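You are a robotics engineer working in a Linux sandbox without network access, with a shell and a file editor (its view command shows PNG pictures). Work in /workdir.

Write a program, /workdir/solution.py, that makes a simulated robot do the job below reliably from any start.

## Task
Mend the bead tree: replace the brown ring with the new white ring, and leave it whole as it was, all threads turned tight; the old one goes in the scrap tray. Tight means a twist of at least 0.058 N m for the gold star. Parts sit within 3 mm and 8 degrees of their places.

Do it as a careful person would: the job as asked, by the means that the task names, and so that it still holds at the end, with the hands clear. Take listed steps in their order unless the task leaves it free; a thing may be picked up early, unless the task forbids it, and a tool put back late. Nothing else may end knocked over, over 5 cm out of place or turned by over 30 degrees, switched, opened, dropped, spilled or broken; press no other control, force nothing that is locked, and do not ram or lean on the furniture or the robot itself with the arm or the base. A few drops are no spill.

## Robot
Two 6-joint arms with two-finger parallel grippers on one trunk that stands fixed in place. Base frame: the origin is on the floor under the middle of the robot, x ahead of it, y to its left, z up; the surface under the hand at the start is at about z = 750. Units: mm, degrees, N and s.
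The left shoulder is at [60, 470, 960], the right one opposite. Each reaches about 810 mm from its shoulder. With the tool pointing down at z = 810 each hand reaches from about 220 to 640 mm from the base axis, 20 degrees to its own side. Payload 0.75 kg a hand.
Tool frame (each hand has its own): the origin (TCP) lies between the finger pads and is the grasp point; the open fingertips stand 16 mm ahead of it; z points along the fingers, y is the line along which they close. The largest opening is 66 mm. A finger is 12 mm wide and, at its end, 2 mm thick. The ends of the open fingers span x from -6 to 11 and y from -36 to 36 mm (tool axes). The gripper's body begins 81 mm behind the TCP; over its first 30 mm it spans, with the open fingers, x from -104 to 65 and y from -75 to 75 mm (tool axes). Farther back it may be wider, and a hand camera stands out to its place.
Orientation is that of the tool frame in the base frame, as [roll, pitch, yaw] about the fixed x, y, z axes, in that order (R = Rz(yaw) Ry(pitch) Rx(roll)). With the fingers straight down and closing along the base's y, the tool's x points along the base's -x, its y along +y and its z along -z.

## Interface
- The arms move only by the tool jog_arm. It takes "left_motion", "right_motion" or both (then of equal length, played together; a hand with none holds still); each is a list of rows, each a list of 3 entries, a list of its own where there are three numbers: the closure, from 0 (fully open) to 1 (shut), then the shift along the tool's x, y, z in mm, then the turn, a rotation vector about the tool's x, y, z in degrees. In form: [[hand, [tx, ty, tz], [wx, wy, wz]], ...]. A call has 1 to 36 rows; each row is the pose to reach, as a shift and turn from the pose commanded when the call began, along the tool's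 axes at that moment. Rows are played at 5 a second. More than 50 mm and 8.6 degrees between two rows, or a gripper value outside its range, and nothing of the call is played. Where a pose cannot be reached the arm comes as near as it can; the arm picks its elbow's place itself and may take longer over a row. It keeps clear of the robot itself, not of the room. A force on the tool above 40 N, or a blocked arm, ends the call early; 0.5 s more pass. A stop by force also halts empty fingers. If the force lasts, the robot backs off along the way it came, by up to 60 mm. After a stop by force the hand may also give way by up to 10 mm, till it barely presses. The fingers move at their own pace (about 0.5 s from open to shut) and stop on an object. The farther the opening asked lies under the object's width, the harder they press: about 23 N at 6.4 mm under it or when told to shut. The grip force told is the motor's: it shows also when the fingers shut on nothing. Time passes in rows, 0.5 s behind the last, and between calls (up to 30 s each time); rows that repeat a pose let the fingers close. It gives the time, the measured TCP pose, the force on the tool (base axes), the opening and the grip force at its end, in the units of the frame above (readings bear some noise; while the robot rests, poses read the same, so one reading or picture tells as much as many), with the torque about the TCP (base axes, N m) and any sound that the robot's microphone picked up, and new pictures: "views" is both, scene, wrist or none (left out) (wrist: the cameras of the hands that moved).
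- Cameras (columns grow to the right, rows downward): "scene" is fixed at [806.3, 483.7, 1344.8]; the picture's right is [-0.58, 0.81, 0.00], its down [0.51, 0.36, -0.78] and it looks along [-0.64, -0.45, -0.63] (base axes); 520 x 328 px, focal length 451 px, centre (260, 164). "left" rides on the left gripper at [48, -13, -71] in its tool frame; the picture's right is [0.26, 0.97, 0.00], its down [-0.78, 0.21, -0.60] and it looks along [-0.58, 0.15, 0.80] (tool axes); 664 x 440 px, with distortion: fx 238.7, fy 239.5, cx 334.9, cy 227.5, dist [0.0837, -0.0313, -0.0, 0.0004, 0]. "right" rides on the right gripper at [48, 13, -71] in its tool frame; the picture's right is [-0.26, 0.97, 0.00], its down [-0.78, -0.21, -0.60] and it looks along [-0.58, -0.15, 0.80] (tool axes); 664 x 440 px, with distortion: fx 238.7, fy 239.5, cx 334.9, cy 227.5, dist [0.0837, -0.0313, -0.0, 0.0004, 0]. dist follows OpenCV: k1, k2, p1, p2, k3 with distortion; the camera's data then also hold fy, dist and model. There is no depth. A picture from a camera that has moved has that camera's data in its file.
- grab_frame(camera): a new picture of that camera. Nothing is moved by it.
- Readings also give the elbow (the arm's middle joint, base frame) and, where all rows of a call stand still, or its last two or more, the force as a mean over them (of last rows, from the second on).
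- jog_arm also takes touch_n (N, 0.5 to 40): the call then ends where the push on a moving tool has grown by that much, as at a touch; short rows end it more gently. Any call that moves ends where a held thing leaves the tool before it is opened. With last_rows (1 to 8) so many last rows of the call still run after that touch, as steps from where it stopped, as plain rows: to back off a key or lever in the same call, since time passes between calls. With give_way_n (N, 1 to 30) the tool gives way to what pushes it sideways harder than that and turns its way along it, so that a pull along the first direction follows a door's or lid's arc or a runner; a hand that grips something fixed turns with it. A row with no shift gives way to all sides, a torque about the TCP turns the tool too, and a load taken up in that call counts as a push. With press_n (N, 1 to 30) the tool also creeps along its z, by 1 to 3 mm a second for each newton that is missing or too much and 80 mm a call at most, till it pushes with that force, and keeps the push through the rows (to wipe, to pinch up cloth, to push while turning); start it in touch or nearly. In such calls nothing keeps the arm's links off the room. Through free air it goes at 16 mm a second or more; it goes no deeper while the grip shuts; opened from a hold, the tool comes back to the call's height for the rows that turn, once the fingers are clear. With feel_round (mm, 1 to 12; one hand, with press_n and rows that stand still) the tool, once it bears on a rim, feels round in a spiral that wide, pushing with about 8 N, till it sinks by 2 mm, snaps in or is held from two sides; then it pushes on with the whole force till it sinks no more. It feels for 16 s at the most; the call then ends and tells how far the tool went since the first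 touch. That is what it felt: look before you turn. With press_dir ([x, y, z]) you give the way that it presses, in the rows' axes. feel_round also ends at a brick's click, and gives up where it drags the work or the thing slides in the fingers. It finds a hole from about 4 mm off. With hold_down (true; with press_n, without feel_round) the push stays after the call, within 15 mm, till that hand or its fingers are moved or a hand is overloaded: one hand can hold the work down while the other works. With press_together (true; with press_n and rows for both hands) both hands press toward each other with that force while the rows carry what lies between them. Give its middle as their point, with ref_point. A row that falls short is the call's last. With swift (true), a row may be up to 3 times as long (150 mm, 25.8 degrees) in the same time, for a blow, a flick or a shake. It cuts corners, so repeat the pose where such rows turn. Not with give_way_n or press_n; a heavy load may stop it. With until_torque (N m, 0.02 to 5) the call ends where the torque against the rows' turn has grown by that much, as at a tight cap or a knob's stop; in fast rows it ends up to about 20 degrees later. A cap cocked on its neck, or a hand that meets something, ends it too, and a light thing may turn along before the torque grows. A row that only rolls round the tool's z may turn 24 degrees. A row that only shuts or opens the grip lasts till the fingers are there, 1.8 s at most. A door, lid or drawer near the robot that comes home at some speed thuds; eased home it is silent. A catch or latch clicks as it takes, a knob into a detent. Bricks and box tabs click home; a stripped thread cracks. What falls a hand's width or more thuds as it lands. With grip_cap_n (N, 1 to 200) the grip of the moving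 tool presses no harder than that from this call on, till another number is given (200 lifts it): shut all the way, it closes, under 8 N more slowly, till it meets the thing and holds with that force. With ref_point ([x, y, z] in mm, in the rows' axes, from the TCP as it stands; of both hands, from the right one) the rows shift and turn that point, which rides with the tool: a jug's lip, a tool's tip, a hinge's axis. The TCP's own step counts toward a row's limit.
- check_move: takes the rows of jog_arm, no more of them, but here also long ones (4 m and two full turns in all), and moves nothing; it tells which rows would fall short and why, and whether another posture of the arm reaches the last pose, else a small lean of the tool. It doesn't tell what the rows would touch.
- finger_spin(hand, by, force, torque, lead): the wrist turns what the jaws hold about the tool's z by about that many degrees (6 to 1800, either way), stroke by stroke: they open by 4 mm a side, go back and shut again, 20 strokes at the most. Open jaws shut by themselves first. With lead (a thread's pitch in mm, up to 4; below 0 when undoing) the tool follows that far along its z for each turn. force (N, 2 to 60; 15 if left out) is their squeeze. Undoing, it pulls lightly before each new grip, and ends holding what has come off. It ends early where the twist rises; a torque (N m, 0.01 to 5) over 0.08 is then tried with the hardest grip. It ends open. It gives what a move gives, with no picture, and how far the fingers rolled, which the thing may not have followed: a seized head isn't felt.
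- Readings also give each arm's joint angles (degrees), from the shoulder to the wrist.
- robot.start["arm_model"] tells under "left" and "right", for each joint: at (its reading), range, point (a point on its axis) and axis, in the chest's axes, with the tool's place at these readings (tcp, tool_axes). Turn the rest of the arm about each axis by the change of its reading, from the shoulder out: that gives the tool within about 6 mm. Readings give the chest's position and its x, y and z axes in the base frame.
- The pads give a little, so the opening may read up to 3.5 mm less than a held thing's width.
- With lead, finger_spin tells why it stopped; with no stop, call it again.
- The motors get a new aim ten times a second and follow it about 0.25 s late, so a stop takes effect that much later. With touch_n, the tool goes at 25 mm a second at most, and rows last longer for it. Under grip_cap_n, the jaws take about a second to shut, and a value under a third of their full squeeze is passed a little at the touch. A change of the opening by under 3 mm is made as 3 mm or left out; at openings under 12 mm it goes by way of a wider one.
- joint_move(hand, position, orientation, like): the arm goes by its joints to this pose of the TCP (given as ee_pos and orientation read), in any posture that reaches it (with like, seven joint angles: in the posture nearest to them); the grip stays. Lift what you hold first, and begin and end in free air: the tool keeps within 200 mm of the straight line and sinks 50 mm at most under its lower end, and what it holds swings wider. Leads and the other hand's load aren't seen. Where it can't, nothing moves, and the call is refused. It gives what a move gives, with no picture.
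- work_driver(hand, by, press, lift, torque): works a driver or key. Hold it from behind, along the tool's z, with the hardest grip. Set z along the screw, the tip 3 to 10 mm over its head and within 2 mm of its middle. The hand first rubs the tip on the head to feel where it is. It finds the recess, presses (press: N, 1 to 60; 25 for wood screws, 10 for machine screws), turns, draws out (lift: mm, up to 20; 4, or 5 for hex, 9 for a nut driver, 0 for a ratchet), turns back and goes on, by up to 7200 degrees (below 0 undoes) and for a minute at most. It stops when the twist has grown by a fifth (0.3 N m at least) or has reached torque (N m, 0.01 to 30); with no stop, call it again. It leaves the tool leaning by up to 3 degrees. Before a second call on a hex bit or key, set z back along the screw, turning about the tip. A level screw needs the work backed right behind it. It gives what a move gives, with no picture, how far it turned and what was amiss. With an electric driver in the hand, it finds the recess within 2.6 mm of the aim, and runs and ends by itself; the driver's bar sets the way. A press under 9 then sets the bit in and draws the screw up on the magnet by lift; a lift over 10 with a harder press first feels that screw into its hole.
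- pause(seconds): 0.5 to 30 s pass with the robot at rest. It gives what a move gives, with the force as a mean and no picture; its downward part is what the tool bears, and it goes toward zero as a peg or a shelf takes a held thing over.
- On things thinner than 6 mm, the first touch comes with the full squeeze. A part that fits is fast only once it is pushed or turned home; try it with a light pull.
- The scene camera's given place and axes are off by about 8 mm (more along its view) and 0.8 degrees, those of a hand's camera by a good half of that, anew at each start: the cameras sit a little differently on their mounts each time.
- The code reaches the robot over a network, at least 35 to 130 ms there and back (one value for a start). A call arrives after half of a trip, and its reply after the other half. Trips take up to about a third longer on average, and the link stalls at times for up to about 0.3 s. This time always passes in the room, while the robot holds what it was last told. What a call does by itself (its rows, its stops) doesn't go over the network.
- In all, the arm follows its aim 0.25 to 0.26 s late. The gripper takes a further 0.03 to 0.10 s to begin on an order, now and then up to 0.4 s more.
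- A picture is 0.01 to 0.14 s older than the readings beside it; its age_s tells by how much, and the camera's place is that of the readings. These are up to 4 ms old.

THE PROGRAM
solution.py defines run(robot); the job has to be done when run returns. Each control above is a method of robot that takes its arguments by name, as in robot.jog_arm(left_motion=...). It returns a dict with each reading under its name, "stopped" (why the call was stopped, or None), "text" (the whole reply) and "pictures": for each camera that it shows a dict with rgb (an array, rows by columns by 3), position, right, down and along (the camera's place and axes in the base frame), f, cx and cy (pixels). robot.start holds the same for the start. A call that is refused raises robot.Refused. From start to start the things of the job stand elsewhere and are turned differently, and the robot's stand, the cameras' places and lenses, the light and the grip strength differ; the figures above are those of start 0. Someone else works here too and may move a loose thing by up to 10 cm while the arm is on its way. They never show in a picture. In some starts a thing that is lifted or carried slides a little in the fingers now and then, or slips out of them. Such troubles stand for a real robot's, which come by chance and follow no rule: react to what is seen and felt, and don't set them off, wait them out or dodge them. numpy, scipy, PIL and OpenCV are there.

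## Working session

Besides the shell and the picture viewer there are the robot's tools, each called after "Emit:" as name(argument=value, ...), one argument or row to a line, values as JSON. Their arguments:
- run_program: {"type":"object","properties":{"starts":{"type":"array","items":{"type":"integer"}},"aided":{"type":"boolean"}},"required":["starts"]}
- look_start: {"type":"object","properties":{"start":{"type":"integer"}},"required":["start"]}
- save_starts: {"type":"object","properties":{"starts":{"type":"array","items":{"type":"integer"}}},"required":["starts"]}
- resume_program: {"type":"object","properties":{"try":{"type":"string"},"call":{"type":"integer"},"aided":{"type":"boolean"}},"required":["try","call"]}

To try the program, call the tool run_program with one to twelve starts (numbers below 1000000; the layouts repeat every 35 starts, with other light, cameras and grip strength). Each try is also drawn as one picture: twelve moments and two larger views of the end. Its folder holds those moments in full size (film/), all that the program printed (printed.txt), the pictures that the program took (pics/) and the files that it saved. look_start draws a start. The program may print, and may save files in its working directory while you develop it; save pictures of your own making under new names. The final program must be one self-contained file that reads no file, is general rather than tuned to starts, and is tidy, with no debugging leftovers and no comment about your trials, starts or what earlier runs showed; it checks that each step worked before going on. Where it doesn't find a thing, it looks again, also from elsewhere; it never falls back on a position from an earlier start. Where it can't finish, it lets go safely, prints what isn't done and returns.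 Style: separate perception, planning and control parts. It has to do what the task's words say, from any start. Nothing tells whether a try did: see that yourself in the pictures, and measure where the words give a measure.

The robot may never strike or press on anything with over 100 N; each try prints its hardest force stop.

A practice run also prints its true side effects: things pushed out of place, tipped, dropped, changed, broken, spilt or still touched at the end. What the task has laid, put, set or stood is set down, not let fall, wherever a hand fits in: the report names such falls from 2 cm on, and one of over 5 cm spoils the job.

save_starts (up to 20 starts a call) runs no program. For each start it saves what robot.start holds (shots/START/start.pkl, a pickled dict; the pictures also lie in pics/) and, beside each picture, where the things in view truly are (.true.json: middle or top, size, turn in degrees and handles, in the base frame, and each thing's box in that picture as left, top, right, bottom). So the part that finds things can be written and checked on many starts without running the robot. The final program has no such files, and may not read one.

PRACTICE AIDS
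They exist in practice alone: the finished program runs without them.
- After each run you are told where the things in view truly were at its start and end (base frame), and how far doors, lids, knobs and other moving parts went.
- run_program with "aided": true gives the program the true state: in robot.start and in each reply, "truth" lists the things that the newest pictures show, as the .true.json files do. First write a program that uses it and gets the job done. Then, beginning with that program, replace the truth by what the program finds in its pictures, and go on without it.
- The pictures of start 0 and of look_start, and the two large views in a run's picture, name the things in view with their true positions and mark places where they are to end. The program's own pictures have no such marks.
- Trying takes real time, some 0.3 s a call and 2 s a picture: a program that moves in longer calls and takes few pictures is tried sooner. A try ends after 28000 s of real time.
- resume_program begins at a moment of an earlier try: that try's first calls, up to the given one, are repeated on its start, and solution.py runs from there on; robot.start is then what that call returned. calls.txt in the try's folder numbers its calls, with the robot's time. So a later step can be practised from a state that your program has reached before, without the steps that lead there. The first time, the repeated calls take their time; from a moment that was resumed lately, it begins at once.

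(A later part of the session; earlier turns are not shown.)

```bash
cd /workdir && wc -l src/*.py && ls runs | tail -20 && grep -c "Trying again" runs/034_*/printed.txt; grep -h "Trying again" runs/034_*/printed.txt
```

```text
   84 src/a_head.py
  152 src/b_models.py
  620 src/c_percep.py
  318 src/d_control.py
  142 src/e_plan.py
  654 src/f_job.py
 1970 total
031_start15
031_start2
031_start23
031_start34
031_start4
031_start9
032_start0
033_start0
034_start10
034_start11
034_start12
034_start13
034_start15
034_start16
034_start23
034_start34
034_start5
034_start6
034_start7
034_start8
runs/034_start10/printed.txt:0
runs/034_start11/printed.txt:0
runs/034_start12/printed.txt:0
runs/034_start13/printed.txt:0
runs/034_start15/printed.txt:8
runs/034_start16/printed.txt:4
runs/034_start23/printed.txt:1
runs/034_start34/printed.txt:2
runs/034_start5/printed.txt:0
runs/034_start6/printed.txt:0
runs/034_start7/printed.txt:0
runs/034_start8/printed.txt:0
Trying again: stopped in row 10 (left hand): the held thing left the tool; the commanded pose is now the measured one
Trying again: nothing bears the star
Trying again: nothing bears the star
Trying again: nothing bears the star
Trying again: nothing bears the star
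Trying again: nothing bears the star
Trying again: nothing bears the star
Trying again: nothing bears the star
Trying again: the tree is not where it was
Trying again: the gold star finds no level place
Trying again: the gold star finds no level place
Trying again: the tree is not where it was
Trying again: the red ring is not where it was
Trying again: the fingers missed the white ring
Trying again: the blue ring is not where it was
```

```bash
cd /workdir && cat src/a_head.py src/b_models.py
```

```text
"""Mend the bead tree: swap its brown ring for the new white one.

Units are mm and degrees.  A pose is a 4x4 matrix.  The file has four parts:
models of the things, perception, control of a hand, and the plan of the job.
"""
from copy import copy
from dataclasses import dataclass, field, replace
from functools import partial

import cv2
import numpy as np
from scipy.optimize import least_squares
from scipy.spatial import ConvexHull
from scipy.spatial.transform import Rotation

# ---------------------------------------------------------------------------
# Geometry
# ---------------------------------------------------------------------------

UP = np.array([0.0, 0.0, 1.0])


def pose(rot=None, at=(0, 0, 0)):
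    out = np.eye(4)
    out[:3, 3] = at
    if rot is not None:
        out[:3, :3] = rot
    return out


def shift(x=0.0, y=0.0, z=0.0):
    return pose(at=(x, y, z))


def turn(vector):
    """Rotation matrix of a rotation vector in degrees."""
    return Rotation.from_rotvec(np.array(vector, float), degrees=True).as_matrix()


def turn_of(rot):
    """Rotation vector in degrees of a rotation matrix."""
    return Rotation.from_matrix(rot[:3, :3]).as_rotvec(degrees=True)


def spin(degrees):
    return pose(turn([0, 0, degrees]))


def heading_of(frame):
    """How far a level pose is turned about the vertical."""
    return float(np.degrees(np.arctan2(-frame[0, 1], frame[1, 1])))


def inverse(frame):
    return pose(frame[:3, :3].T, -frame[:3, :3].T @ frame[:3, 3])


def apply(frame, points):
    return np.asarray(points, float) @ frame[:3, :3].T + frame[:3, 3]


def unit(vectors):
    vectors = np.asarray(vectors, float)
    return vectors / np.maximum(np.linalg.norm(vectors, axis=-1, keepdims=True), 1e-9)


def angle_between(a, b):
    return float(np.degrees(np.arccos(np.clip(unit(a) @ unit(b), -1, 1))))


def aligning(a, b):
    """The least rotation that takes direction a to direction b."""
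    return turn(unit(np.cross(a, b)) * angle_between(a, b))


def circle(radius, count, z=0.0):
    a = np.arange(count) * 2 * np.pi / count
    return np.c_[radius * np.cos(a), radius * np.sin(a), np.full(count, z)]


def wrap(degrees, period=360.0):
    return (degrees + period / 2) % period - period / 2


# ---------------------------------------------------------------------------
# Models of the things
# ---------------------------------------------------------------------------

GREY, GREEN, RED, BLUE, GOLD, BROWN, DULL = range(7)
COLOURS = np.array([[100, 100, 100], [25, 100, 55], [150, 35, 45], [45, 75, 160],
                    [170, 140, 50], [95, 78, 58], [60, 50, 30]], np.float32)
VIVID = [GREEN, RED, BLUE, GOLD]
TINTS = COLOURS - COLOURS.mean(axis=1, keepdims=True)


class Hull:
    """A convex solid of one colour, given by its corners."""

    def __init__(self, corners, colour):
        hull = ConvexHull(corners)
        self.colour = colour
        self.middle = np.mean(corners, axis=0)
        self.radius = np.linalg.norm(corners - self.middle, axis=1).max()
        _, first, face = np.unique(hull.equations.round(4) + 0.0, axis=0,
                                   return_index=True, return_inverse=True)
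        self.planes = hull.equations[first]
        face = face.ravel()
        ends, sides = [], []
        for i, (triangle, neighbours) in enumerate(zip(hull.simplices, hull.neighbors)):
            for k, j in enumerate(neighbours):
                if i < j and face[i] != face[j]:
                    ends.append(corners[np.delete(triangle, k)])
                    sides.append((face[i], face[j]))
        self.edges, self.edge_faces = np.array(ends), np.array(sides)


def cylinder(radius, low, high, colour, sides=32):
    radius /= np.cos(np.pi / sides) ** (2 / 3)
    return Hull(np.vstack([circle(radius, sides, low), circle(radius, sides, high)]), colour)


@dataclass(eq=False)
class Shape:
    """A rigid thing made of equal balls and convex solids."""
    name: str
    hulls: list
    balls: np.ndarray = field(default_factory=lambda: np.zeros((0, 3)))
    ball_radius: float = 0.0
    ball_colour: int = GREY
    width: float = 0.0          # what the jaws close on
    period: float = 360.0       # it looks the same after this turn about its axis
    bottom: float = 0.0         # height of its underside

    @property
    def slim(self):
        return self.width < 10

    @property
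    def underside(self):
        return self.bottom * UP


RING_HEIGHT = 9.0
BEAD_RADIUS = 4.2


def bead_ring(name, beads, bead_circle, colour):
    """A ring about its middle: beads round a gold disc whose wall looks dark."""
    top, disc = RING_HEIGHT / 2, bead_circle - 3.33
    hulls = [cylinder(disc, top - 0.1, top, GOLD), cylinder(disc - 0.1, -top, top - 0.1, DULL, 16)]
    return Shape(name, hulls, circle(bead_circle, beads), BEAD_RADIUS, colour,
                 2 * bead_circle + 7, 360 / beads, -top)


BASE_RING = bead_ring("large green ring", 17, 24.93, GREEN)
BROWN_RING = bead_ring("brown ring", 14, 20.93, BROWN)
WHITE_RING = bead_ring("white ring", 14, 20.93, GREY)
RED_RING = bead_ring("red ring", 11, 16.93, RED)
BLUE_RING = bead_ring("blue ring", 8, 12.9, BLUE)
TOP_RING = bead_ring("small green ring", 5, 9.16, GREEN)


def covered(ring):
    """A ring as it looks under another part, with its disc in the dark."""
    return replace(ring, hulls=ring.hulls[1:2])


def gold_star(frame, width=6.0, **more):
    """The star with the middle of its foot in a frame: a domed hub, and a plate in the x-z plane."""
    def point(radius, degrees):
        return [radius * np.sin(np.radians(degrees)), 18.7 + radius * np.cos(np.radians(degrees))]

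    dome = [circle(6.5 * np.cos(a), 24, 8.3 + 5.8 * np.sin(a)) for a in np.radians([0, 20, 40, 60])]
    solids = [np.vstack([circle(6.5, 24)] + dome)]
    for a in range(0, 360, 72):
        kite = [point(-1.0, a), point(8.2, a - 36), point(14.7, a), point(8.2, a + 36)]
        solids.append([[x, y, z] for x, z in kite for y in (-2.7, 2.7)])
    return Shape("gold star", [Hull(apply(frame, solid), GOLD) for solid in solids], width=width, **more)


SIDE_POINTS = 23.2      # height of the star's two side points over its foot
STAR = gold_star(np.eye(4), period=180.0)
# On its face, with its top along x; it is then gripped like a ring, by the side points on the y axis.
FALLEN_STAR = gold_star(pose(turn([0, 98.7, 0])) @ spin(90) @ shift(z=-SIDE_POINTS), 28.0, bottom=-4.2)
TIPPED_STARS = [gold_star(pose(turn([0, a, 0]), 11.9 * UP) @ shift(z=-18.7)) for a in (108, 144)]  # on two points
STAR_POSTURES = [STAR, FALLEN_STAR, *TIPPED_STARS]

# Heights on the tree, from the middle of its lowest ring.
TABLE_LEVEL = -38.5
PLINTH_LEVEL = -19.5
STAR_SEAT = 40.5
ROD_TOP = 47.5
STAR_FREE = 44.9        # where the star's foot rests when its thread has run out
PITCH = 0.7

ROD = Shape("rod", [cylinder(1.7, 4.5, ROD_TOP - 7, GOLD, 12),
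                    Hull(np.vstack([circle(1.9, 12, ROD_TOP - 7), circle(1.9, 12, ROD_TOP - 1),
                                    circle(1.2, 12, ROD_TOP)]), GOLD)])

PLINTH_SIZE = np.array([130.0, 46.0])
PLINTH_TOP = np.array([[[x, y, PLINTH_LEVEL] for x in np.linspace(-0.5, 0.5, 32) * PLINTH_SIZE[0]]
                       for y in np.linspace(-0.5, 0.5, 6) * PLINTH_SIZE[1]])
PLINTH_BULK = Shape("plinth with a margin", [
    Hull(np.array([[x * (PLINTH_SIZE[0] / 2 + 6), y * (PLINTH_SIZE[1] / 2 + 6), z]
                   for x in (-1, 1) for y in (-1, 1) for z in (TABLE_LEVEL, PLINTH_LEVEL)]), GREY)])
TREE_CONE = Shape("tree with a margin", [Hull(np.vstack([circle(36, 16, -4), circle(20, 16, STAR_SEAT + 36)]), GREY)])

TRAY_SIZE, TRAY_FLOOR, TRAY_RIM = np.array([110.0, 90.0]), 4.0, 20.0


def scrap_tray():
    """The tray's outside, about the middle of its floor."""
    corners = circle(8.0, 24) @ turn([0, 0, 7.5])
    rim = corners + np.sign(corners) * [*(TRAY_SIZE / 2 - 8), 0]
    return Shape("scrap tray", [Hull(np.vstack([rim + TRAY_RIM * UP, 0.92 * rim]) - TRAY_FLOOR * UP, RED)])


TRAY = scrap_tray()

# The end of the finger on the +y side, in the tool frame, with the jaws shut.
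TIP_Z = 17.0
TIP_X = 4.0
FINGER_END = np.array([[5.05, 0, 0.07], [-5.0, 0, -0.07], [4.9, 1.84, 0.07], [-5.0, 1.84, -0.07],
                       [8.8, 1.88, -19.9], [-11.95, 1.88, -20.15], [8.8, 10.5, -19.9],
                       [-11.95, 10.5, -20.15]]) + [TIP_X, 0, TIP_Z]


def finger(side, length):
    tip, root = FINGER_END[:4], FINGER_END[4:]
    corners = np.vstack([tip, tip + (root - tip) * length / 20]) * [1, side, 1]
    return Shape("finger", [Hull(corners, GREY)])


FINGERS = {side: finger(side, 45.0) for side in (1, -1)}
```

```bash
cd /workdir && cat src/c_percep.py
```

```text
# ---------------------------------------------------------------------------
# Perception
# ---------------------------------------------------------------------------

def sample(image, pixels):
    pixels = np.asarray(pixels, np.float32)
    return cv2.remap(image, pixels[..., 0], pixels[..., 1], cv2.INTER_LINEAR,
                     borderMode=cv2.BORDER_REPLICATE)


def colour_maps(rgb):
    """How much each pixel is green, red, blue and gold (0 to 1), along a last axis."""
    hue, saturation, value = cv2.split(cv2.cvtColor(rgb / 255, cv2.COLOR_RGB2HSV))
    vivid = np.clip((saturation - 0.15) / 0.15, 0, 1) * np.clip((saturation * value - 0.04) / 0.06, 0, 1)
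    return np.stack([vivid * np.clip((width - abs(wrap(hue - middle))) / 8, 0, 1)
                     for middle, width in ((143, 42), (354, 24), (224, 30), (47, 17))], axis=-1)


class View:
    """A picture with the table balanced to one grey, its lens, and its camera's pose."""

    TABLE_GREY = 150.0

    def __init__(self, picture, camera=None, fingers=()):
        self.focal = np.array([picture["f"], picture.get("fy", picture["f"])])
        self.centre = np.array([picture["cx"], picture["cy"]])
        self.distortion = np.array(picture.get("dist", np.zeros(5)), float)
        if camera is None:
            axes = np.array([picture["right"], picture["down"], picture["along"]]).T
            camera = pose(Rotation.from_matrix(axes).as_matrix(), picture["position"])
        self.camera = camera
        self.fingers = list(fingers)
        rgb = picture["rgb"].astype(np.float32)
        coarse = rgb[::4, ::4].reshape(-1, 3)
        light = coarse.min(axis=1)
        table = np.median(coarse[light > 0.75 * np.percentile(light, 90)], axis=0)
        self.rgb = rgb * (self.TABLE_GREY / table)
        self.grey = self.rgb.mean(axis=2)
        self.tint = cv2.GaussianBlur(self.rgb - self.grey[..., None], (0, 0), 0.6)
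        self.colours = colour_maps(cv2.GaussianBlur(self.rgb, (0, 0), 0.6))
        self.size = np.array(self.grey.shape[::-1])

    @property
    def eye(self):
        return self.camera[:3, 3]

    def project(self, points):
        local = apply(inverse(self.camera), points)
        flat = local[..., :2] / np.maximum(local[..., 2:], 1e-3)
        r2 = np.minimum((flat ** 2).sum(axis=-1, keepdims=True), 2.6)
        k1, k2, p1, p2, k3 = self.distortion
        skew = 2 * flat * (flat @ [p2, p1])[..., None] + r2 * [p2, p1]
        return (flat * (1 + r2 * (k1 + r2 * (k2 + r2 * k3))) + skew) * self.focal + self.centre

    def rays(self, pixels):
        flat = cv2.undistortPoints(((pixels - self.centre) / self.focal).reshape(-1, 1, 2),
                                   np.eye(3), self.distortion).reshape(-1, 2)
        return unit(np.c_[flat, np.ones(len(flat))]) @ self.camera[:3, :3].T

    def inside(self, pixels, margin=0):
        return ((pixels >= margin) & (pixels <= self.size - 1 - margin)).all(axis=-1)

    def on_level(self, pixels, height):
        """Where the rays of these pixels meet a level plane."""
        rays = self.rays(np.asarray(pixels, float))
        return self.eye + rays * ((height - self.eye[2]) / np.minimum(rays[:, 2:], -1e-3))

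    def pixels_per_mm(self, point):
        return self.focal[0] / apply(inverse(self.camera), point)[2]


def cast(bodies, eye, rays):
    """Depth, colour and number of the first solid that each ray meets among (shape, pose)s."""
    depth = np.full(len(rays), np.inf)
    colour = np.full(len(rays), GREY)
    solid = np.full(len(rays), -1)

    def record(which, distance, number, hue):
        nearer = distance < depth[which]
        which = which[nearer]
        depth[which], colour[which] = distance[nearer], hue
        solid[which] = np.broadcast_to(number, nearer.shape)[nearer]

    for index, (shape, frame) in enumerate(bodies):
        origin, along = apply(inverse(frame), eye), rays @ frame[:3, :3]
        if len(shape.balls):
            to_balls = shape.balls - origin
            reach = along @ to_balls.T
            chord = shape.ball_radius ** 2 - (to_balls ** 2).sum(axis=1) + reach ** 2
            hits = np.where(chord > 0, reach - np.sqrt(np.maximum(chord, 0)), np.inf)
            record(np.arange(len(rays)), hits.min(axis=1), 100 * index + hits.argmin(axis=1),
                   shape.ball_colour)
        for k, hull in enumerate(shape.hulls):
            to_hull = hull.middle - origin
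            which = np.flatnonzero(to_hull @ to_hull - (along @ to_hull) ** 2 < hull.radius ** 2)
            slope = along[which] @ hull.planes[:, :3].T
            crossing = -(hull.planes[:, :3] @ origin + hull.planes[:, 3]) / (slope + 1e-12)
            enter = np.where(slope < 0, crossing, -np.inf).max(axis=1)
            leave = np.where(slope >= 0, crossing, np.inf).min(axis=1)
            record(which, np.where((enter < leave) & (enter > 0), enter, np.inf),
                   100 * index + 50 + k, hull.colour)
    return depth, colour, solid


def outline(shape, frame, eye, spacing=1.2):
    """Points on the outlines of a shape's solids, their outward directions and solid numbers."""
    origin = apply(inverse(frame), eye)
    points, outward, solid = [], [], []
    if len(shape.balls):
        sight = unit(shape.balls - origin)
        across = unit(np.cross(sight, [0.6, 0.8, 0.01]))
        ring = circle(1.0, int(2 * np.pi * shape.ball_radius / spacing))
        out = ring[:, :1, None] * across + ring[:, 1:2, None] * np.cross(sight, across)
        points.append((shape.balls + out * shape.ball_radius).reshape(-1, 3))
        outward.append(out.reshape(-1, 3))
        solid.append(np.tile(np.arange(len(shape.balls)), len(ring)))
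    for k, hull in enumerate(shape.hulls):
        facing = hull.planes[:, :3] @ origin + hull.planes[:, 3] > 0
        edges = hull.edges[facing[hull.edge_faces[:, 0]] != facing[hull.edge_faces[:, 1]]]
        span = edges[:, 1] - edges[:, 0]
        counts = (np.linalg.norm(span, axis=1) / spacing + 0.7).astype(int)
        if not counts.sum():
            continue
        which = np.repeat(np.arange(len(edges)), counts)
        part = np.concatenate([(np.arange(n) + 0.5) / n for n in counts if n])
        on_edge = edges[which, 0] + span[which] * part[:, None]
        out = unit(np.cross(span[which], on_edge - origin))
        points.append(on_edge)
        outward.append(out * np.sign(((on_edge - hull.middle) * out).sum(axis=1))[:, None])
        solid.append(np.full(len(on_edge), 50 + k))
    return apply(frame, np.vstack(points)), np.vstack(outward) @ frame[:3, :3].T, np.concatenate(solid)


def image_normals(view, points, outward):
    """Pixels of outline points and the outline's unit normals there."""
    pixels = view.project(points)
    tangent = view.project(points + 0.05 * np.cross(outward, unit(points - view.eye))) - pixels
    normals = unit(tangent[:, ::-1] * [1, -1])
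    sense = ((view.project(points + 0.05 * outward) - pixels) * normals).sum(axis=1)
    return pixels, normals * np.sign(sense)[:, None]


def falling_edges(profiles, steps):
    """Place and strength of the steepest fall in each row, sampled at half pixels."""
    fall = profiles[:, :-4] - profiles[:, 4:]
    steps = steps[2:-2]
    peak = np.clip((fall * (1 - 0.4 * (steps / steps[-1]) ** 2)).argmax(axis=1), 1, len(steps) - 2)
    before, at, after = (fall[np.arange(len(fall)), peak + k] for k in (-1, 0, 1))
    nudge = np.clip(0.5 * (before - after) / np.minimum(before - 2 * at + after, -1e-6), -1, 1)
    return steps[peak] + 0.5 * nudge, at


@dataclass
class Edges:
    """Visible outline points of some bodies and how far off each is seen in the picture."""
    points: np.ndarray
    normals: np.ndarray
    body: np.ndarray
    offset: np.ndarray
    found: np.ndarray

    def match(self, body=None, within=0.8):
        """Share of the expected outline that the picture confirms."""
        chosen = np.ones(len(self.body), bool) if body is None else self.body == body
        return float((self.found & (abs(self.offset) < within))[chosen].sum() / max(chosen.sum(), 12))


def seek_edges(view, bodies, others, reach):
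    """Look for the colour edges of bodies within reach pixels; others only hide or back them."""
    parts = [outline(shape, frame, view.eye) for shape, frame in bodies]
    points, outward = (np.vstack([part[k] for part in parts]) for k in (0, 1))
    solid = np.concatenate([100 * i + part[2] for i, part in enumerate(parts)])
    pixels, normals = image_normals(view, points, outward)
    scene = list(bodies) + list(others) + view.fingers
    _, front, first = cast(scene, view.eye, view.rays(pixels - 1.2 * normals))
    depth, back, _ = cast(scene, view.eye, view.rays(pixels + 1.2 * normals))
    contrast = TINTS[front] - TINTS[back]
    keep = ((first == solid) & (depth > np.linalg.norm(points - view.eye, axis=1) - 1.5)
            & (np.linalg.norm(contrast, axis=1) > 40) & view.inside(pixels, 4))
    points, pixels, normals, contrast = points[keep], pixels[keep], normals[keep], contrast[keep]
    if not keep.any():
        return Edges(points, normals, solid[keep], np.zeros(0), np.zeros(0, bool))
    steps = np.arange(-reach - 1, reach + 1.01, 0.5)
    tints = sample(view.tint, pixels[:, None] + steps[:, None] * normals[:, None])
    profiles = (tints * contrast[:, None]).sum(axis=2) / (contrast ** 2).sum(axis=1)[:, None]
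    offset, strength = falling_edges(profiles, steps)
    return Edges(points, normals, solid[keep] // 100, offset, strength > 0.12)


@dataclass
class Fit:
    """Pose of a group of parts, the parts as (shape, pose in the group), and the evidence."""
    frame: np.ndarray
    parts: list
    edges: Edges

    @property
    def at(self):
        return self.frame[:3, 3]

    @property
    def axis(self):
        return self.frame[:3, 2]

    @property
    def bodies(self):
        return [(shape, self.frame @ place) for shape, place in self.parts]

    @property
    def match(self):
        return self.edges.match()


def refine(view, frame, parts, others=(), spread=(8, 8, 8, 4, 4, 30), play=0.0, reaches=(4, 3, 2, 1.5, 1.5)):
    """Fit a group's pose, and each part's place in it, to the colour edges in a view.

    spread is how far the pose may plausibly be from the given one, in the group's own axes;
    play is the same for each part's x, y, z and spin.
    """
    start, parts, count = frame, list(parts), len(parts)
    slack = np.r_[spread, np.broadcast_to(play, (count, 4)).ravel()]
    stiffness = 1 / np.maximum(slack, 1e-3) ** 2
    own = np.zeros(4 * count)
    for reach in reaches:
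        edges = seek_edges(view, [(shape, frame @ place) for shape, place in parts], others, reach)
        points, normals, body, offset = (a[edges.found] for a in (
            edges.points, edges.normals, edges.body, edges.offset))
        if len(points) < 8:
            break
        axes, pixels = frame[:3, :3].T, view.project(points)
        pull = np.stack([((view.project(points + 0.01 * a) - pixels) * normals).sum(axis=1)
                         for a in axes], axis=1) / 0.01
        twist = np.radians(np.cross(apply(inverse(frame), points), pull))
        each = (body[:, None] == np.arange(count))[..., None] * np.c_[pull, twist[:, 2]][:, None]
        jacobian = np.c_[pull, twist, each.reshape(len(points), -1)]
        moved = inverse(start) @ frame
        drift, step = np.r_[moved[:3, 3], turn_of(moved), own], np.zeros(len(slack))
        for scale in (reach, reach / 2, reach / 3, reach / 4, reach / 4):
            weight = 4 / (1 + ((jacobian @ step - offset) / scale) ** 2)
            step = np.linalg.solve(jacobian.T @ (jacobian * weight[:, None]) + np.diag(stiffness),
                                   jacobian.T @ (weight * offset) - stiffness * drift)
        frame = frame @ pose(turn(step[3:6]), step[:3])
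        parts = [(shape, shift(x, y, z) @ place @ spin(a))
                 for (shape, place), (x, y, z, a) in zip(parts, step[6:].reshape(-1, 4))]
        own += step[6:]
    return Fit(frame, parts, seek_edges(view, [(s, frame @ p) for s, p in parts], others, 1.5))


def slide(view, frame, parts, others=(), reach=15.0, depths=(0,)):
    """Shift a group by up to reach mm across the view to where its colours match best.

    Returns the pose and the share of its colours that is seen there.
    """
    best, sight = (-np.inf, frame, 0.0), unit(frame[:3, 3] - view.eye)
    for depth in depths:
        trial = shift(*(depth * sight)) @ frame
        bodies = [(shape, trial @ place) for shape, place in parts]
        rim = view.project(np.vstack([outline(s, f, view.eye, 3.0)[0] for s, f in bodies]))
        low, high = np.floor(rim.min(axis=0)) - 5, np.ceil(rim.max(axis=0)) + 5
        if (high - low).max() > 400 or not view.inside(rim).any():
            continue
        grid = np.stack(np.meshgrid(np.arange(low[0], high[0]), np.arange(low[1], high[1])), axis=-1)
        _, colour, solid = cast(bodies + list(others) + view.fingers, view.eye, view.rays(grid))
        own = (solid >= 0) & (solid < 100 * len(bodies))
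        template = np.where(colour[:, None] == VIVID, 1.0, -0.5)
        template[solid < 0, VIVID.index(RED)] = 0
        template *= np.where(own, ~np.isin(colour, (BROWN, DULL)), solid < 0)[:, None]
        template = template.reshape(*grid.shape[:2], 4).astype(np.float32)
        margin = int(reach * view.pixels_per_mm(trial[:3, 3])) + 1
        window = np.stack(np.meshgrid(np.arange(low[0] - margin, high[0] + margin),
                                      np.arange(low[1] - margin, high[1] + margin)), axis=-1)
        seen = sample(view.colours, window) * view.inside(window)[..., None].astype(np.float32)
        scores, area = cv2.matchTemplate(seen, template, cv2.TM_CCORR), (template > 0).sum()
        row, column = np.unravel_index(scores.argmax(), scores.shape)
        if scores.max() - 0.4 * area > best[0]:
            middle = trial[:3, 3] + trial[:3, 2] * np.mean([place[2, 3] for _, place in parts])
            ray = view.rays(view.project(middle) + [column - margin, row - margin])[0]
            step = view.eye + ray * np.linalg.norm(middle - view.eye) - middle
            best = (scores.max() - 0.4 * area, shift(*step) @ trial, scores.max() / max(area, 30))
    return best[1:]


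def best_spins(view, frame, parts, others=()):
    """Spin each part of a group about its axis to where its outline matches best."""
    def spun(share):
        return [(shape, place @ spin(share * shape.period)) for shape, place in parts]

    shares = np.arange(8) / 8
    scores = []
    for share in shares:
        edges = seek_edges(view, [(s, frame @ p) for s, p in spun(share)], others, 3)
        scores.append([edges.match(k, 1.0) + edges.match(k, 2.0) for k in range(len(parts))])
    return [spun(shares[best])[k] for k, best in enumerate(np.argmax(scores, axis=0))]


def nominal_mount(side):
    """The hand camera's pose in the tool frame, by design."""
    s = 1 if side == "left" else -1
    axes = np.array([[0.2555 * s, 0.9668, 0], [-0.7763, 0.2052 * s, -0.5962], [-0.5764, 0.1523 * s, 0.8029]])
< truncated lines 300-321 >
... 20], outward[points[:, 2] > TIP_Z - 20]

    grid = np.stack(np.meshgrid(*[np.arange(-15, 15.1, 1.5)] * 3), axis=-1).reshape(-1, 3)
    scores = np.zeros(len(grid))
    for view, (_, opening) in zip(views, pictures):
        points, outward = (a[::3] for a in tips(view, opening))
        _, normals = image_normals(view, points, outward)
        pixels = view.project(points - grid[:, None])
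        soft = np.minimum(cv2.GaussianBlur(view.grey, (0, 0), 1.5), 100)
        scores += (sample(soft, pixels + 3 * normals) - sample(soft, pixels - 3 * normals)).mean(axis=1)
    x = np.r_[grid[scores.argmax()], 0, 0, 0]
    for reach in (5, 3, 2):
        seen, expected = [], 0
        for view, (_, opening) in zip(views, pictures):
            view.camera = mount(x)
            points, outward = tips(view, opening)
            pixels, normals = image_normals(view, points, outward)
            steps = np.arange(-reach - 1, reach + 1.01, 0.5)
            offset, strength = falling_edges(
                -sample(view.grey, pixels[:, None] + steps[:, None] * normals[:, None]), steps)
            clear = strength > 12
            seen.append((points[clear], (pixels + offset[:, None] * normals)[clear], normals[clear]))
            expected += len(points)

        def misfit(x):
            for view in views:
                view.camera = mount(x)
            return np.concatenate([((view.project(points) - pixels) * normals).sum(axis=1)
                                   for view, (points, pixels, normals) in zip(views, seen)] + [x[3:]])

        result = least_squares(misfit, x, loss="soft_l1", f_scale=0.3)
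        x = result.x
    return mount(x), float((abs(result.fun) < 0.7).sum() / expected)


class Overhead:
    """A view redrawn as seen from straight above, true to scale for things at one height."""

    CELL = 2.0
    GRID = np.stack(np.meshgrid(np.arange(100.0, 800.0, CELL), np.arange(-500.0, 600.0, CELL),
                                indexing="ij"), axis=-1)

    def __init__(self, view, height):
        self.points = np.dstack([self.GRID, np.full(self.GRID.shape[:2], height)])
        self.pixels = view.project(self.points)
        local = apply(inverse(view.camera), self.points)
        self.seen = view.inside(self.pixels, 2) & (1.55 * local[..., 2] > np.hypot(local[..., 0], local[..., 1]))
        self.grey = self.redraw(view.grey / view.TABLE_GREY)
        self.colours = dict(zip(VIVID, cv2.split(self.redraw(view.colours))))

    def redraw(self, image):
        drawn = sample(image, self.pixels)
        drawn[~self.seen] = 0
        return drawn

    def mean(self, layer, outer, inner=-1.0):
        """Mean of a layer over the ring between these radii round each cell."""
        steps = np.arange(-(outer // self.CELL), outer // self.CELL + 1) * self.CELL
        radius = np.hypot(*np.meshgrid(steps, steps))
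        kernel = ((radius <= outer) & (radius > inner)).astype(np.float32)
        return cv2.filter2D(layer.astype(np.float32), -1, kernel / kernel.sum(), borderType=cv2.BORDER_CONSTANT)

    def peaks(self, scores, least, count=4):
        """The best (score, place)s of a layer, 30 mm apart at least."""
        scores, found = scores.copy(), []
        while len(found) < count and scores.max() >= least:
            place = self.GRID.reshape(-1, 2)[scores.argmax()]
            found.append((float(scores.max()), place))
            scores[np.linalg.norm(self.GRID - place, axis=2) < 30] = -1
        return found


def spot_rings(view, ring, table):
    """(score, place)s where this ring seems to lie on the table."""
    above = Overhead(view, table + RING_HEIGHT)
    disc, gold = ring.hulls[0].radius, above.colours[GOLD]
    if ring.ball_colour in VIVID:
        beads = 2 * above.mean(above.colours[ring.ball_colour], disc + 7, disc + 1)
    else:
        plain = above.seen * (1 - sum(above.colours[colour] for colour in (GREEN, RED, BLUE)))
        light = above.mean(above.grey, disc + 7, disc + 2) / np.maximum(
            above.mean(np.minimum(above.grey, 1), disc + 20, disc + 12), 0.3)
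        beads = above.mean(plain, disc + 7, disc + 1) * (0.5 + 4 * (light - 0.7) * (1 if ring is WHITE_RING else -1))
    spill = above.mean(gold, disc + 14, disc + (9 if ring is BROWN_RING else 4))
    scores = (above.mean(gold, disc - 1) - 3 * spill) * np.clip(beads, 0, 1)
    return above.peaks(cv2.GaussianBlur(scores, (0, 0), 0.7), 0.45)


def spot_trees(view, parts, table):
    """(score, pose)s where a tree of these parts seems to stand, the best first."""
    above, found = Overhead(view, table - TABLE_LEVEL), []
    green = above.mean(above.colours[GREEN], 30) - above.mean(above.colours[GREEN], 60, 45)
    for _, place in above.peaks(green, 0.04, 6):
        frame, score = slide(view, shift(*place, table - TABLE_LEVEL), parts, reach=35)
        at = view.on_level(view.project(frame[:3, 3]), table - TABLE_LEVEL)[0]
        found.append((score, shift(*at)))
    return sorted((f for f in found if f[0] > 0.3), key=lambda f: -f[0])


def spot_stars(view, table):
    """(score, place)s of small gold things without beads round them."""
    above = Overhead(view, table + 15)
    gold, beads = above.colours[GOLD], sum(above.colours[colour] for colour in (GREEN, RED, BLUE))
    scores = 1.5 * above.mean(gold, 9) - 3 * above.mean(gold, 30, 15) - 3 * above.mean(beads, 18)
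    return above.peaks(scores, 0.3)


def spot_tray(view, table):
    """The pose of the red tray's floor (x along its length), or None; it may be partly hidden."""
    above, best = Overhead(view, table + TRAY_RIM - 4), (0.3, None)
    red = above.colours[RED]
    plain = ((above.grey > 0.5) & (sum(above.colours.values()) < 0.1)).astype(np.float32)
    cells = np.stack(np.meshgrid(*[np.arange(-42, 43) * above.CELL] * 2, indexing="ij"), axis=-1)
    for heading in range(0, 180, 6):
        outside = (abs(cells @ turn([0, 0, heading])[:2, :2]) - TRAY_SIZE / 2).max(axis=-1)
        within = np.clip(0.5 - outside / above.CELL, 0, 1).astype(np.float32)
        border = (1 - within) * (outside < 14)
        scores = (cv2.filter2D(red - 0.7 * plain, -1, within, borderType=cv2.BORDER_CONSTANT)
                  + cv2.filter2D(0.1 * plain - red, -1, border, borderType=cv2.BORDER_CONSTANT)) / within.sum()
        if scores.max() > best[0]:
            place = above.GRID.reshape(-1, 2)[scores.argmax()]
            best = (scores.max(), shift(*place, table + TRAY_FLOOR) @ spin(heading))
    return best[1]


def fit_tray(view, frame, others):
    return refine(view, frame, [(TRAY, np.eye(4))], others, (20, 20, 6, 3, 3, 10), reaches=(24, 16, 10, 6, 4, 2, 1.5))


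def lies_in(tray, at):
    """Whether a place is over the tray's floor."""
    return bool((abs(apply(inverse(tray), at)[:2]) < TRAY_SIZE / 2 - 15).all())


def plain_table(view, table, ignored=()):
    """The cells of the overhead grid that a view shows as plain table, or behind ignored bodies."""
    above = Overhead(view, table)
    shade = cv2.GaussianBlur(np.log(view.grey + 10), (0, 0), 1.0)
    slope = np.hypot(cv2.Sobel(shade, -1, 1, 0), cv2.Sobel(shade, -1, 0, 1)) / 8
    tint = np.linalg.norm(view.tint, axis=2) / (view.grey + 10)
    plain = (above.grey > 0.5) & (above.redraw(slope) < 0.045) & (above.redraw(tint) < 0.16)
    return plain | (cast(ignored, view.eye, unit(above.points - view.eye).reshape(-1, 3))[2] >= 0).reshape(plain.shape)


class Clearance:
    """How far each place on the table lies from anything that isn't plain table."""

    def __init__(self, plain):
        marks = cv2.morphologyEx((~plain).astype(np.uint8), cv2.MORPH_CLOSE, np.ones((3, 3)))
        _, labels, stats, _ = cv2.connectedComponentsWithStats(marks)
        free = (marks == 0) | (stats[labels, cv2.CC_STAT_AREA] <= 20)
        _, labels, stats, _ = cv2.connectedComponentsWithStats(free.astype(np.uint8), connectivity=4)
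        largest = np.argmax(np.r_[-1, stats[1:, cv2.CC_STAT_AREA]])
        self.map = cv2.distanceTransform((free & (labels == largest)).astype(np.uint8), cv2.DIST_L2, 5) * Overhead.CELL

    def at(self, points):
        cells = np.round((np.asarray(points)[..., :2] - Overhead.GRID[0, 0]) / Overhead.CELL).astype(int)
        cells = np.clip(cells, 0, np.array(self.map.shape) - 1)
        return self.map[cells[..., 0], cells[..., 1]]


def fit_loose(view, shape, at, reach=12.0):
    """Fit a part that rests level near a point, at whatever turn.

    A slim one tells little of its distance, so its height is taken as given.
    """
    parts, fits = [(shape, np.eye(4))], []
    for heading in np.arange(0, shape.period, 72 if len(shape.balls) else 24):
        frame, _ = slide(view, shift(*at) @ spin(heading), parts, reach=reach,
                         depths=(0,) if shape.slim else (-8, 0, 8))
        if shape.slim:
            frame[:3, 3] = view.on_level(view.project(frame[:3, 3]), at[2])[0]
        elif shape.ball_colour in VIVID:
            frame = frame @ best_spins(view, frame, parts)[0][1]
        fits.append(refine(view, frame, parts, spread=(5, 5, 0.02 if shape.slim else 5, 2, 2, 20)))
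    return max(fits, key=lambda fit: fit.match)


def fit_held(view, shape, frame, others=()):
    """Fit a part in the fingers: near where it was if it matches there, else wherever it has slid.

    The star, seen edge on, shows its depth and tilt only against a plain ground.
    """
    parts, spread = [(shape, np.eye(4))], (1.5, 1.5, 1.5, 2, 2, 5)
    if shape is STAR:
        backed = (cast(others, view.eye, unit(outline(shape, frame, view.eye)[0] - view.eye))[2] >= 0).any()
        spread = (0.1, 0.1, 0.02, 0.1, 0.3, 0.1) if backed else (2, 1, 1.5, 0.1, 3, 0.1)
    fit = refine(view, frame, parts, others, spread, reaches=(4, 3, 2, 1.5))
    if fit.match > 0.6:
        return fit
    frame, _ = slide(view, frame, parts, others, 10.0, (-4, 0, 4))
    slid = refine(view, frame, parts, others, (4, 4, 4, 10, 10, 15))
    return slid if slid.match > fit.match + 0.1 else fit


class Tree:
    """What is on the rod, from the bottom up, and where the whole stands."""

    def __init__(self):
        self.frame, self.parts = np.eye(4), []
        for ring in (BASE_RING, BROWN_RING, RED_RING, BLUE_RING, TOP_RING):
            self.add(ring)
        self.parts.append((STAR, shift(z=STAR_SEAT)))

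    def add(self, shape, heading=0.0):
        """Record a part that has been set on the rod; the star then stands on the end of its thread."""
        height = STAR_FREE if shape is STAR else RING_HEIGHT * len(self.parts)
        self.parts = self.parts + [(shape, shift(z=height) @ spin(heading))]

    @property
    def at(self):
        return self.frame[:3, 3]

    @property
    def top(self):
        return self.parts[-1][0]

    @property
    def top_frame(self):
        return self.frame @ self.parts[-1][1]

    @property
    def star_height(self):
        return self.parts[-1][1][2, 3]

    @property
    def thread_left(self):
        """Degrees by which the star has still to be undone to be surely free."""
        return 360 * (STAR_FREE - self.star_height) / PITCH

    @property
    def model(self):
        """The parts as they look, with the rod where it shows."""
        shown = [(covered(shape), place) for shape, place in self.parts[:-1]] + self.parts[-1:]
        return shown if self.top is STAR else shown + [(ROD, np.eye(4))]

    @property
    def bodies(self):
        return [(shape, self.frame @ place) for shape, place in self.model]

    def on_rod(self, height):
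        return apply(self.frame, [0, 0, height])

    def survey(self, view, others, reach, tilt):
        """Fit the tree and the places of its parts to a view in which other bodies hide little of it."""
        frame, _ = slide(view, self.frame, self.model, others, reach, (-reach / 2, 0, reach / 2))
        parts = [(shape, shift(z=place[2, 3]) @ pose(place[:3, :3])) for shape, place in self.model]
        play = [(0.3, 0.3, 1.5, 10) if shape is STAR else (0, 0, 0, 0) if shape is ROD else (0.5, 0.5, 0, 10)
                for shape, _ in parts]
        spread = (8, 8, 8, tilt, tilt, 0)
        frame = refine(view, frame, best_spins(view, frame, parts, others), others, spread, (0, 0, 0, 10)).frame
        return refine(view, frame, best_spins(view, frame, parts, others), others, spread, play)

    def lacks_top(self, view):
        """Whether a view shows the tree without the part that is recorded on top."""
        shorter = copy(self)
        shorter.parts = self.parts[:-1]
        without, with_it = (tree.survey(view, [], 14.0, 1.5).edges.match(len(tree.parts) - 1)
                            for tree in (shorter, self))
        return without > max(with_it, 0.35)

    def track(self, view, others=(), reach=0.0, lifted=0.0):
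        """Fit the upright tree as one piece; it may have slid by reach or have been lifted."""
        frames = [self.frame] + [shift(z=lifted) @ self.frame] * bool(lifted)
        frames += [slide(view, frame, self.model, others, reach)[0] for frame in frames if reach]
        play = [(0, 0, 0, 8 if shape is STAR else 0.1) for shape, _ in self.model]
        fits = [refine(view, frame, self.model, others, (4, 4, 1.5, 0, 0, 5), play, (3, 2, 1.5, 1.5))
                for frame in frames]
        if max(fit.match for fit in fits) < 0.55:
            fits += [refine(view, frame, best_spins(view, frame, self.model, others), others,
                            (4, 4, 1.5, 0, 0, 0), (0, 0, 0, 10)) for frame in frames]
        return max(fits, key=lambda fit: fit.match)

    def plinth_in(self, view):
        """The tree's pose as a distant view shows it, with x along the plinth's straight long edges."""
        frame, _ = slide(view, self.frame, self.model)
        level = shift(*view.on_level(view.project(frame[:3, 3]), self.at[2])[0])
        hiding = [(TREE_CONE, level)] + view.fingers
        shade = np.log(view.grey + 10)

        def sharpness(degrees):
            total = 0.0
            for edge in PLINTH_TOP[[0, -1]]:
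                points = apply(level @ spin(degrees), edge[:, None] + np.arange(-6, 7)[:, None] * [0, 1, 0])
                clear = cast(hiding, view.eye, unit(points[:, 6] - view.eye))[2] < 0
                steps = np.clip(np.diff(sample(shade, view.project(points)), axis=1), -0.1, 0.1)
                total += abs(steps[clear].sum(axis=0)).max()
            return total

        return level @ spin(max(np.arange(-90, 90, 1.5), key=sharpness))

    def turn_star(self, degrees):
        """Take note that the star was turned clockwise, down its thread."""
        height = np.clip(self.star_height - PITCH * degrees / 360, STAR_SEAT, STAR_FREE)
        self.parts[-1] = STAR, shift(z=height) @ spin(heading_of(self.parts[-1][1]) - degrees)

    def accept(self, fit):
        self.frame = fit.frame
        self.parts = [(shape, shift(z=old[2, 3] - new[2, 3]) @ new)
                      for (shape, old), (_, new) in zip(self.parts, fit.parts)]
```

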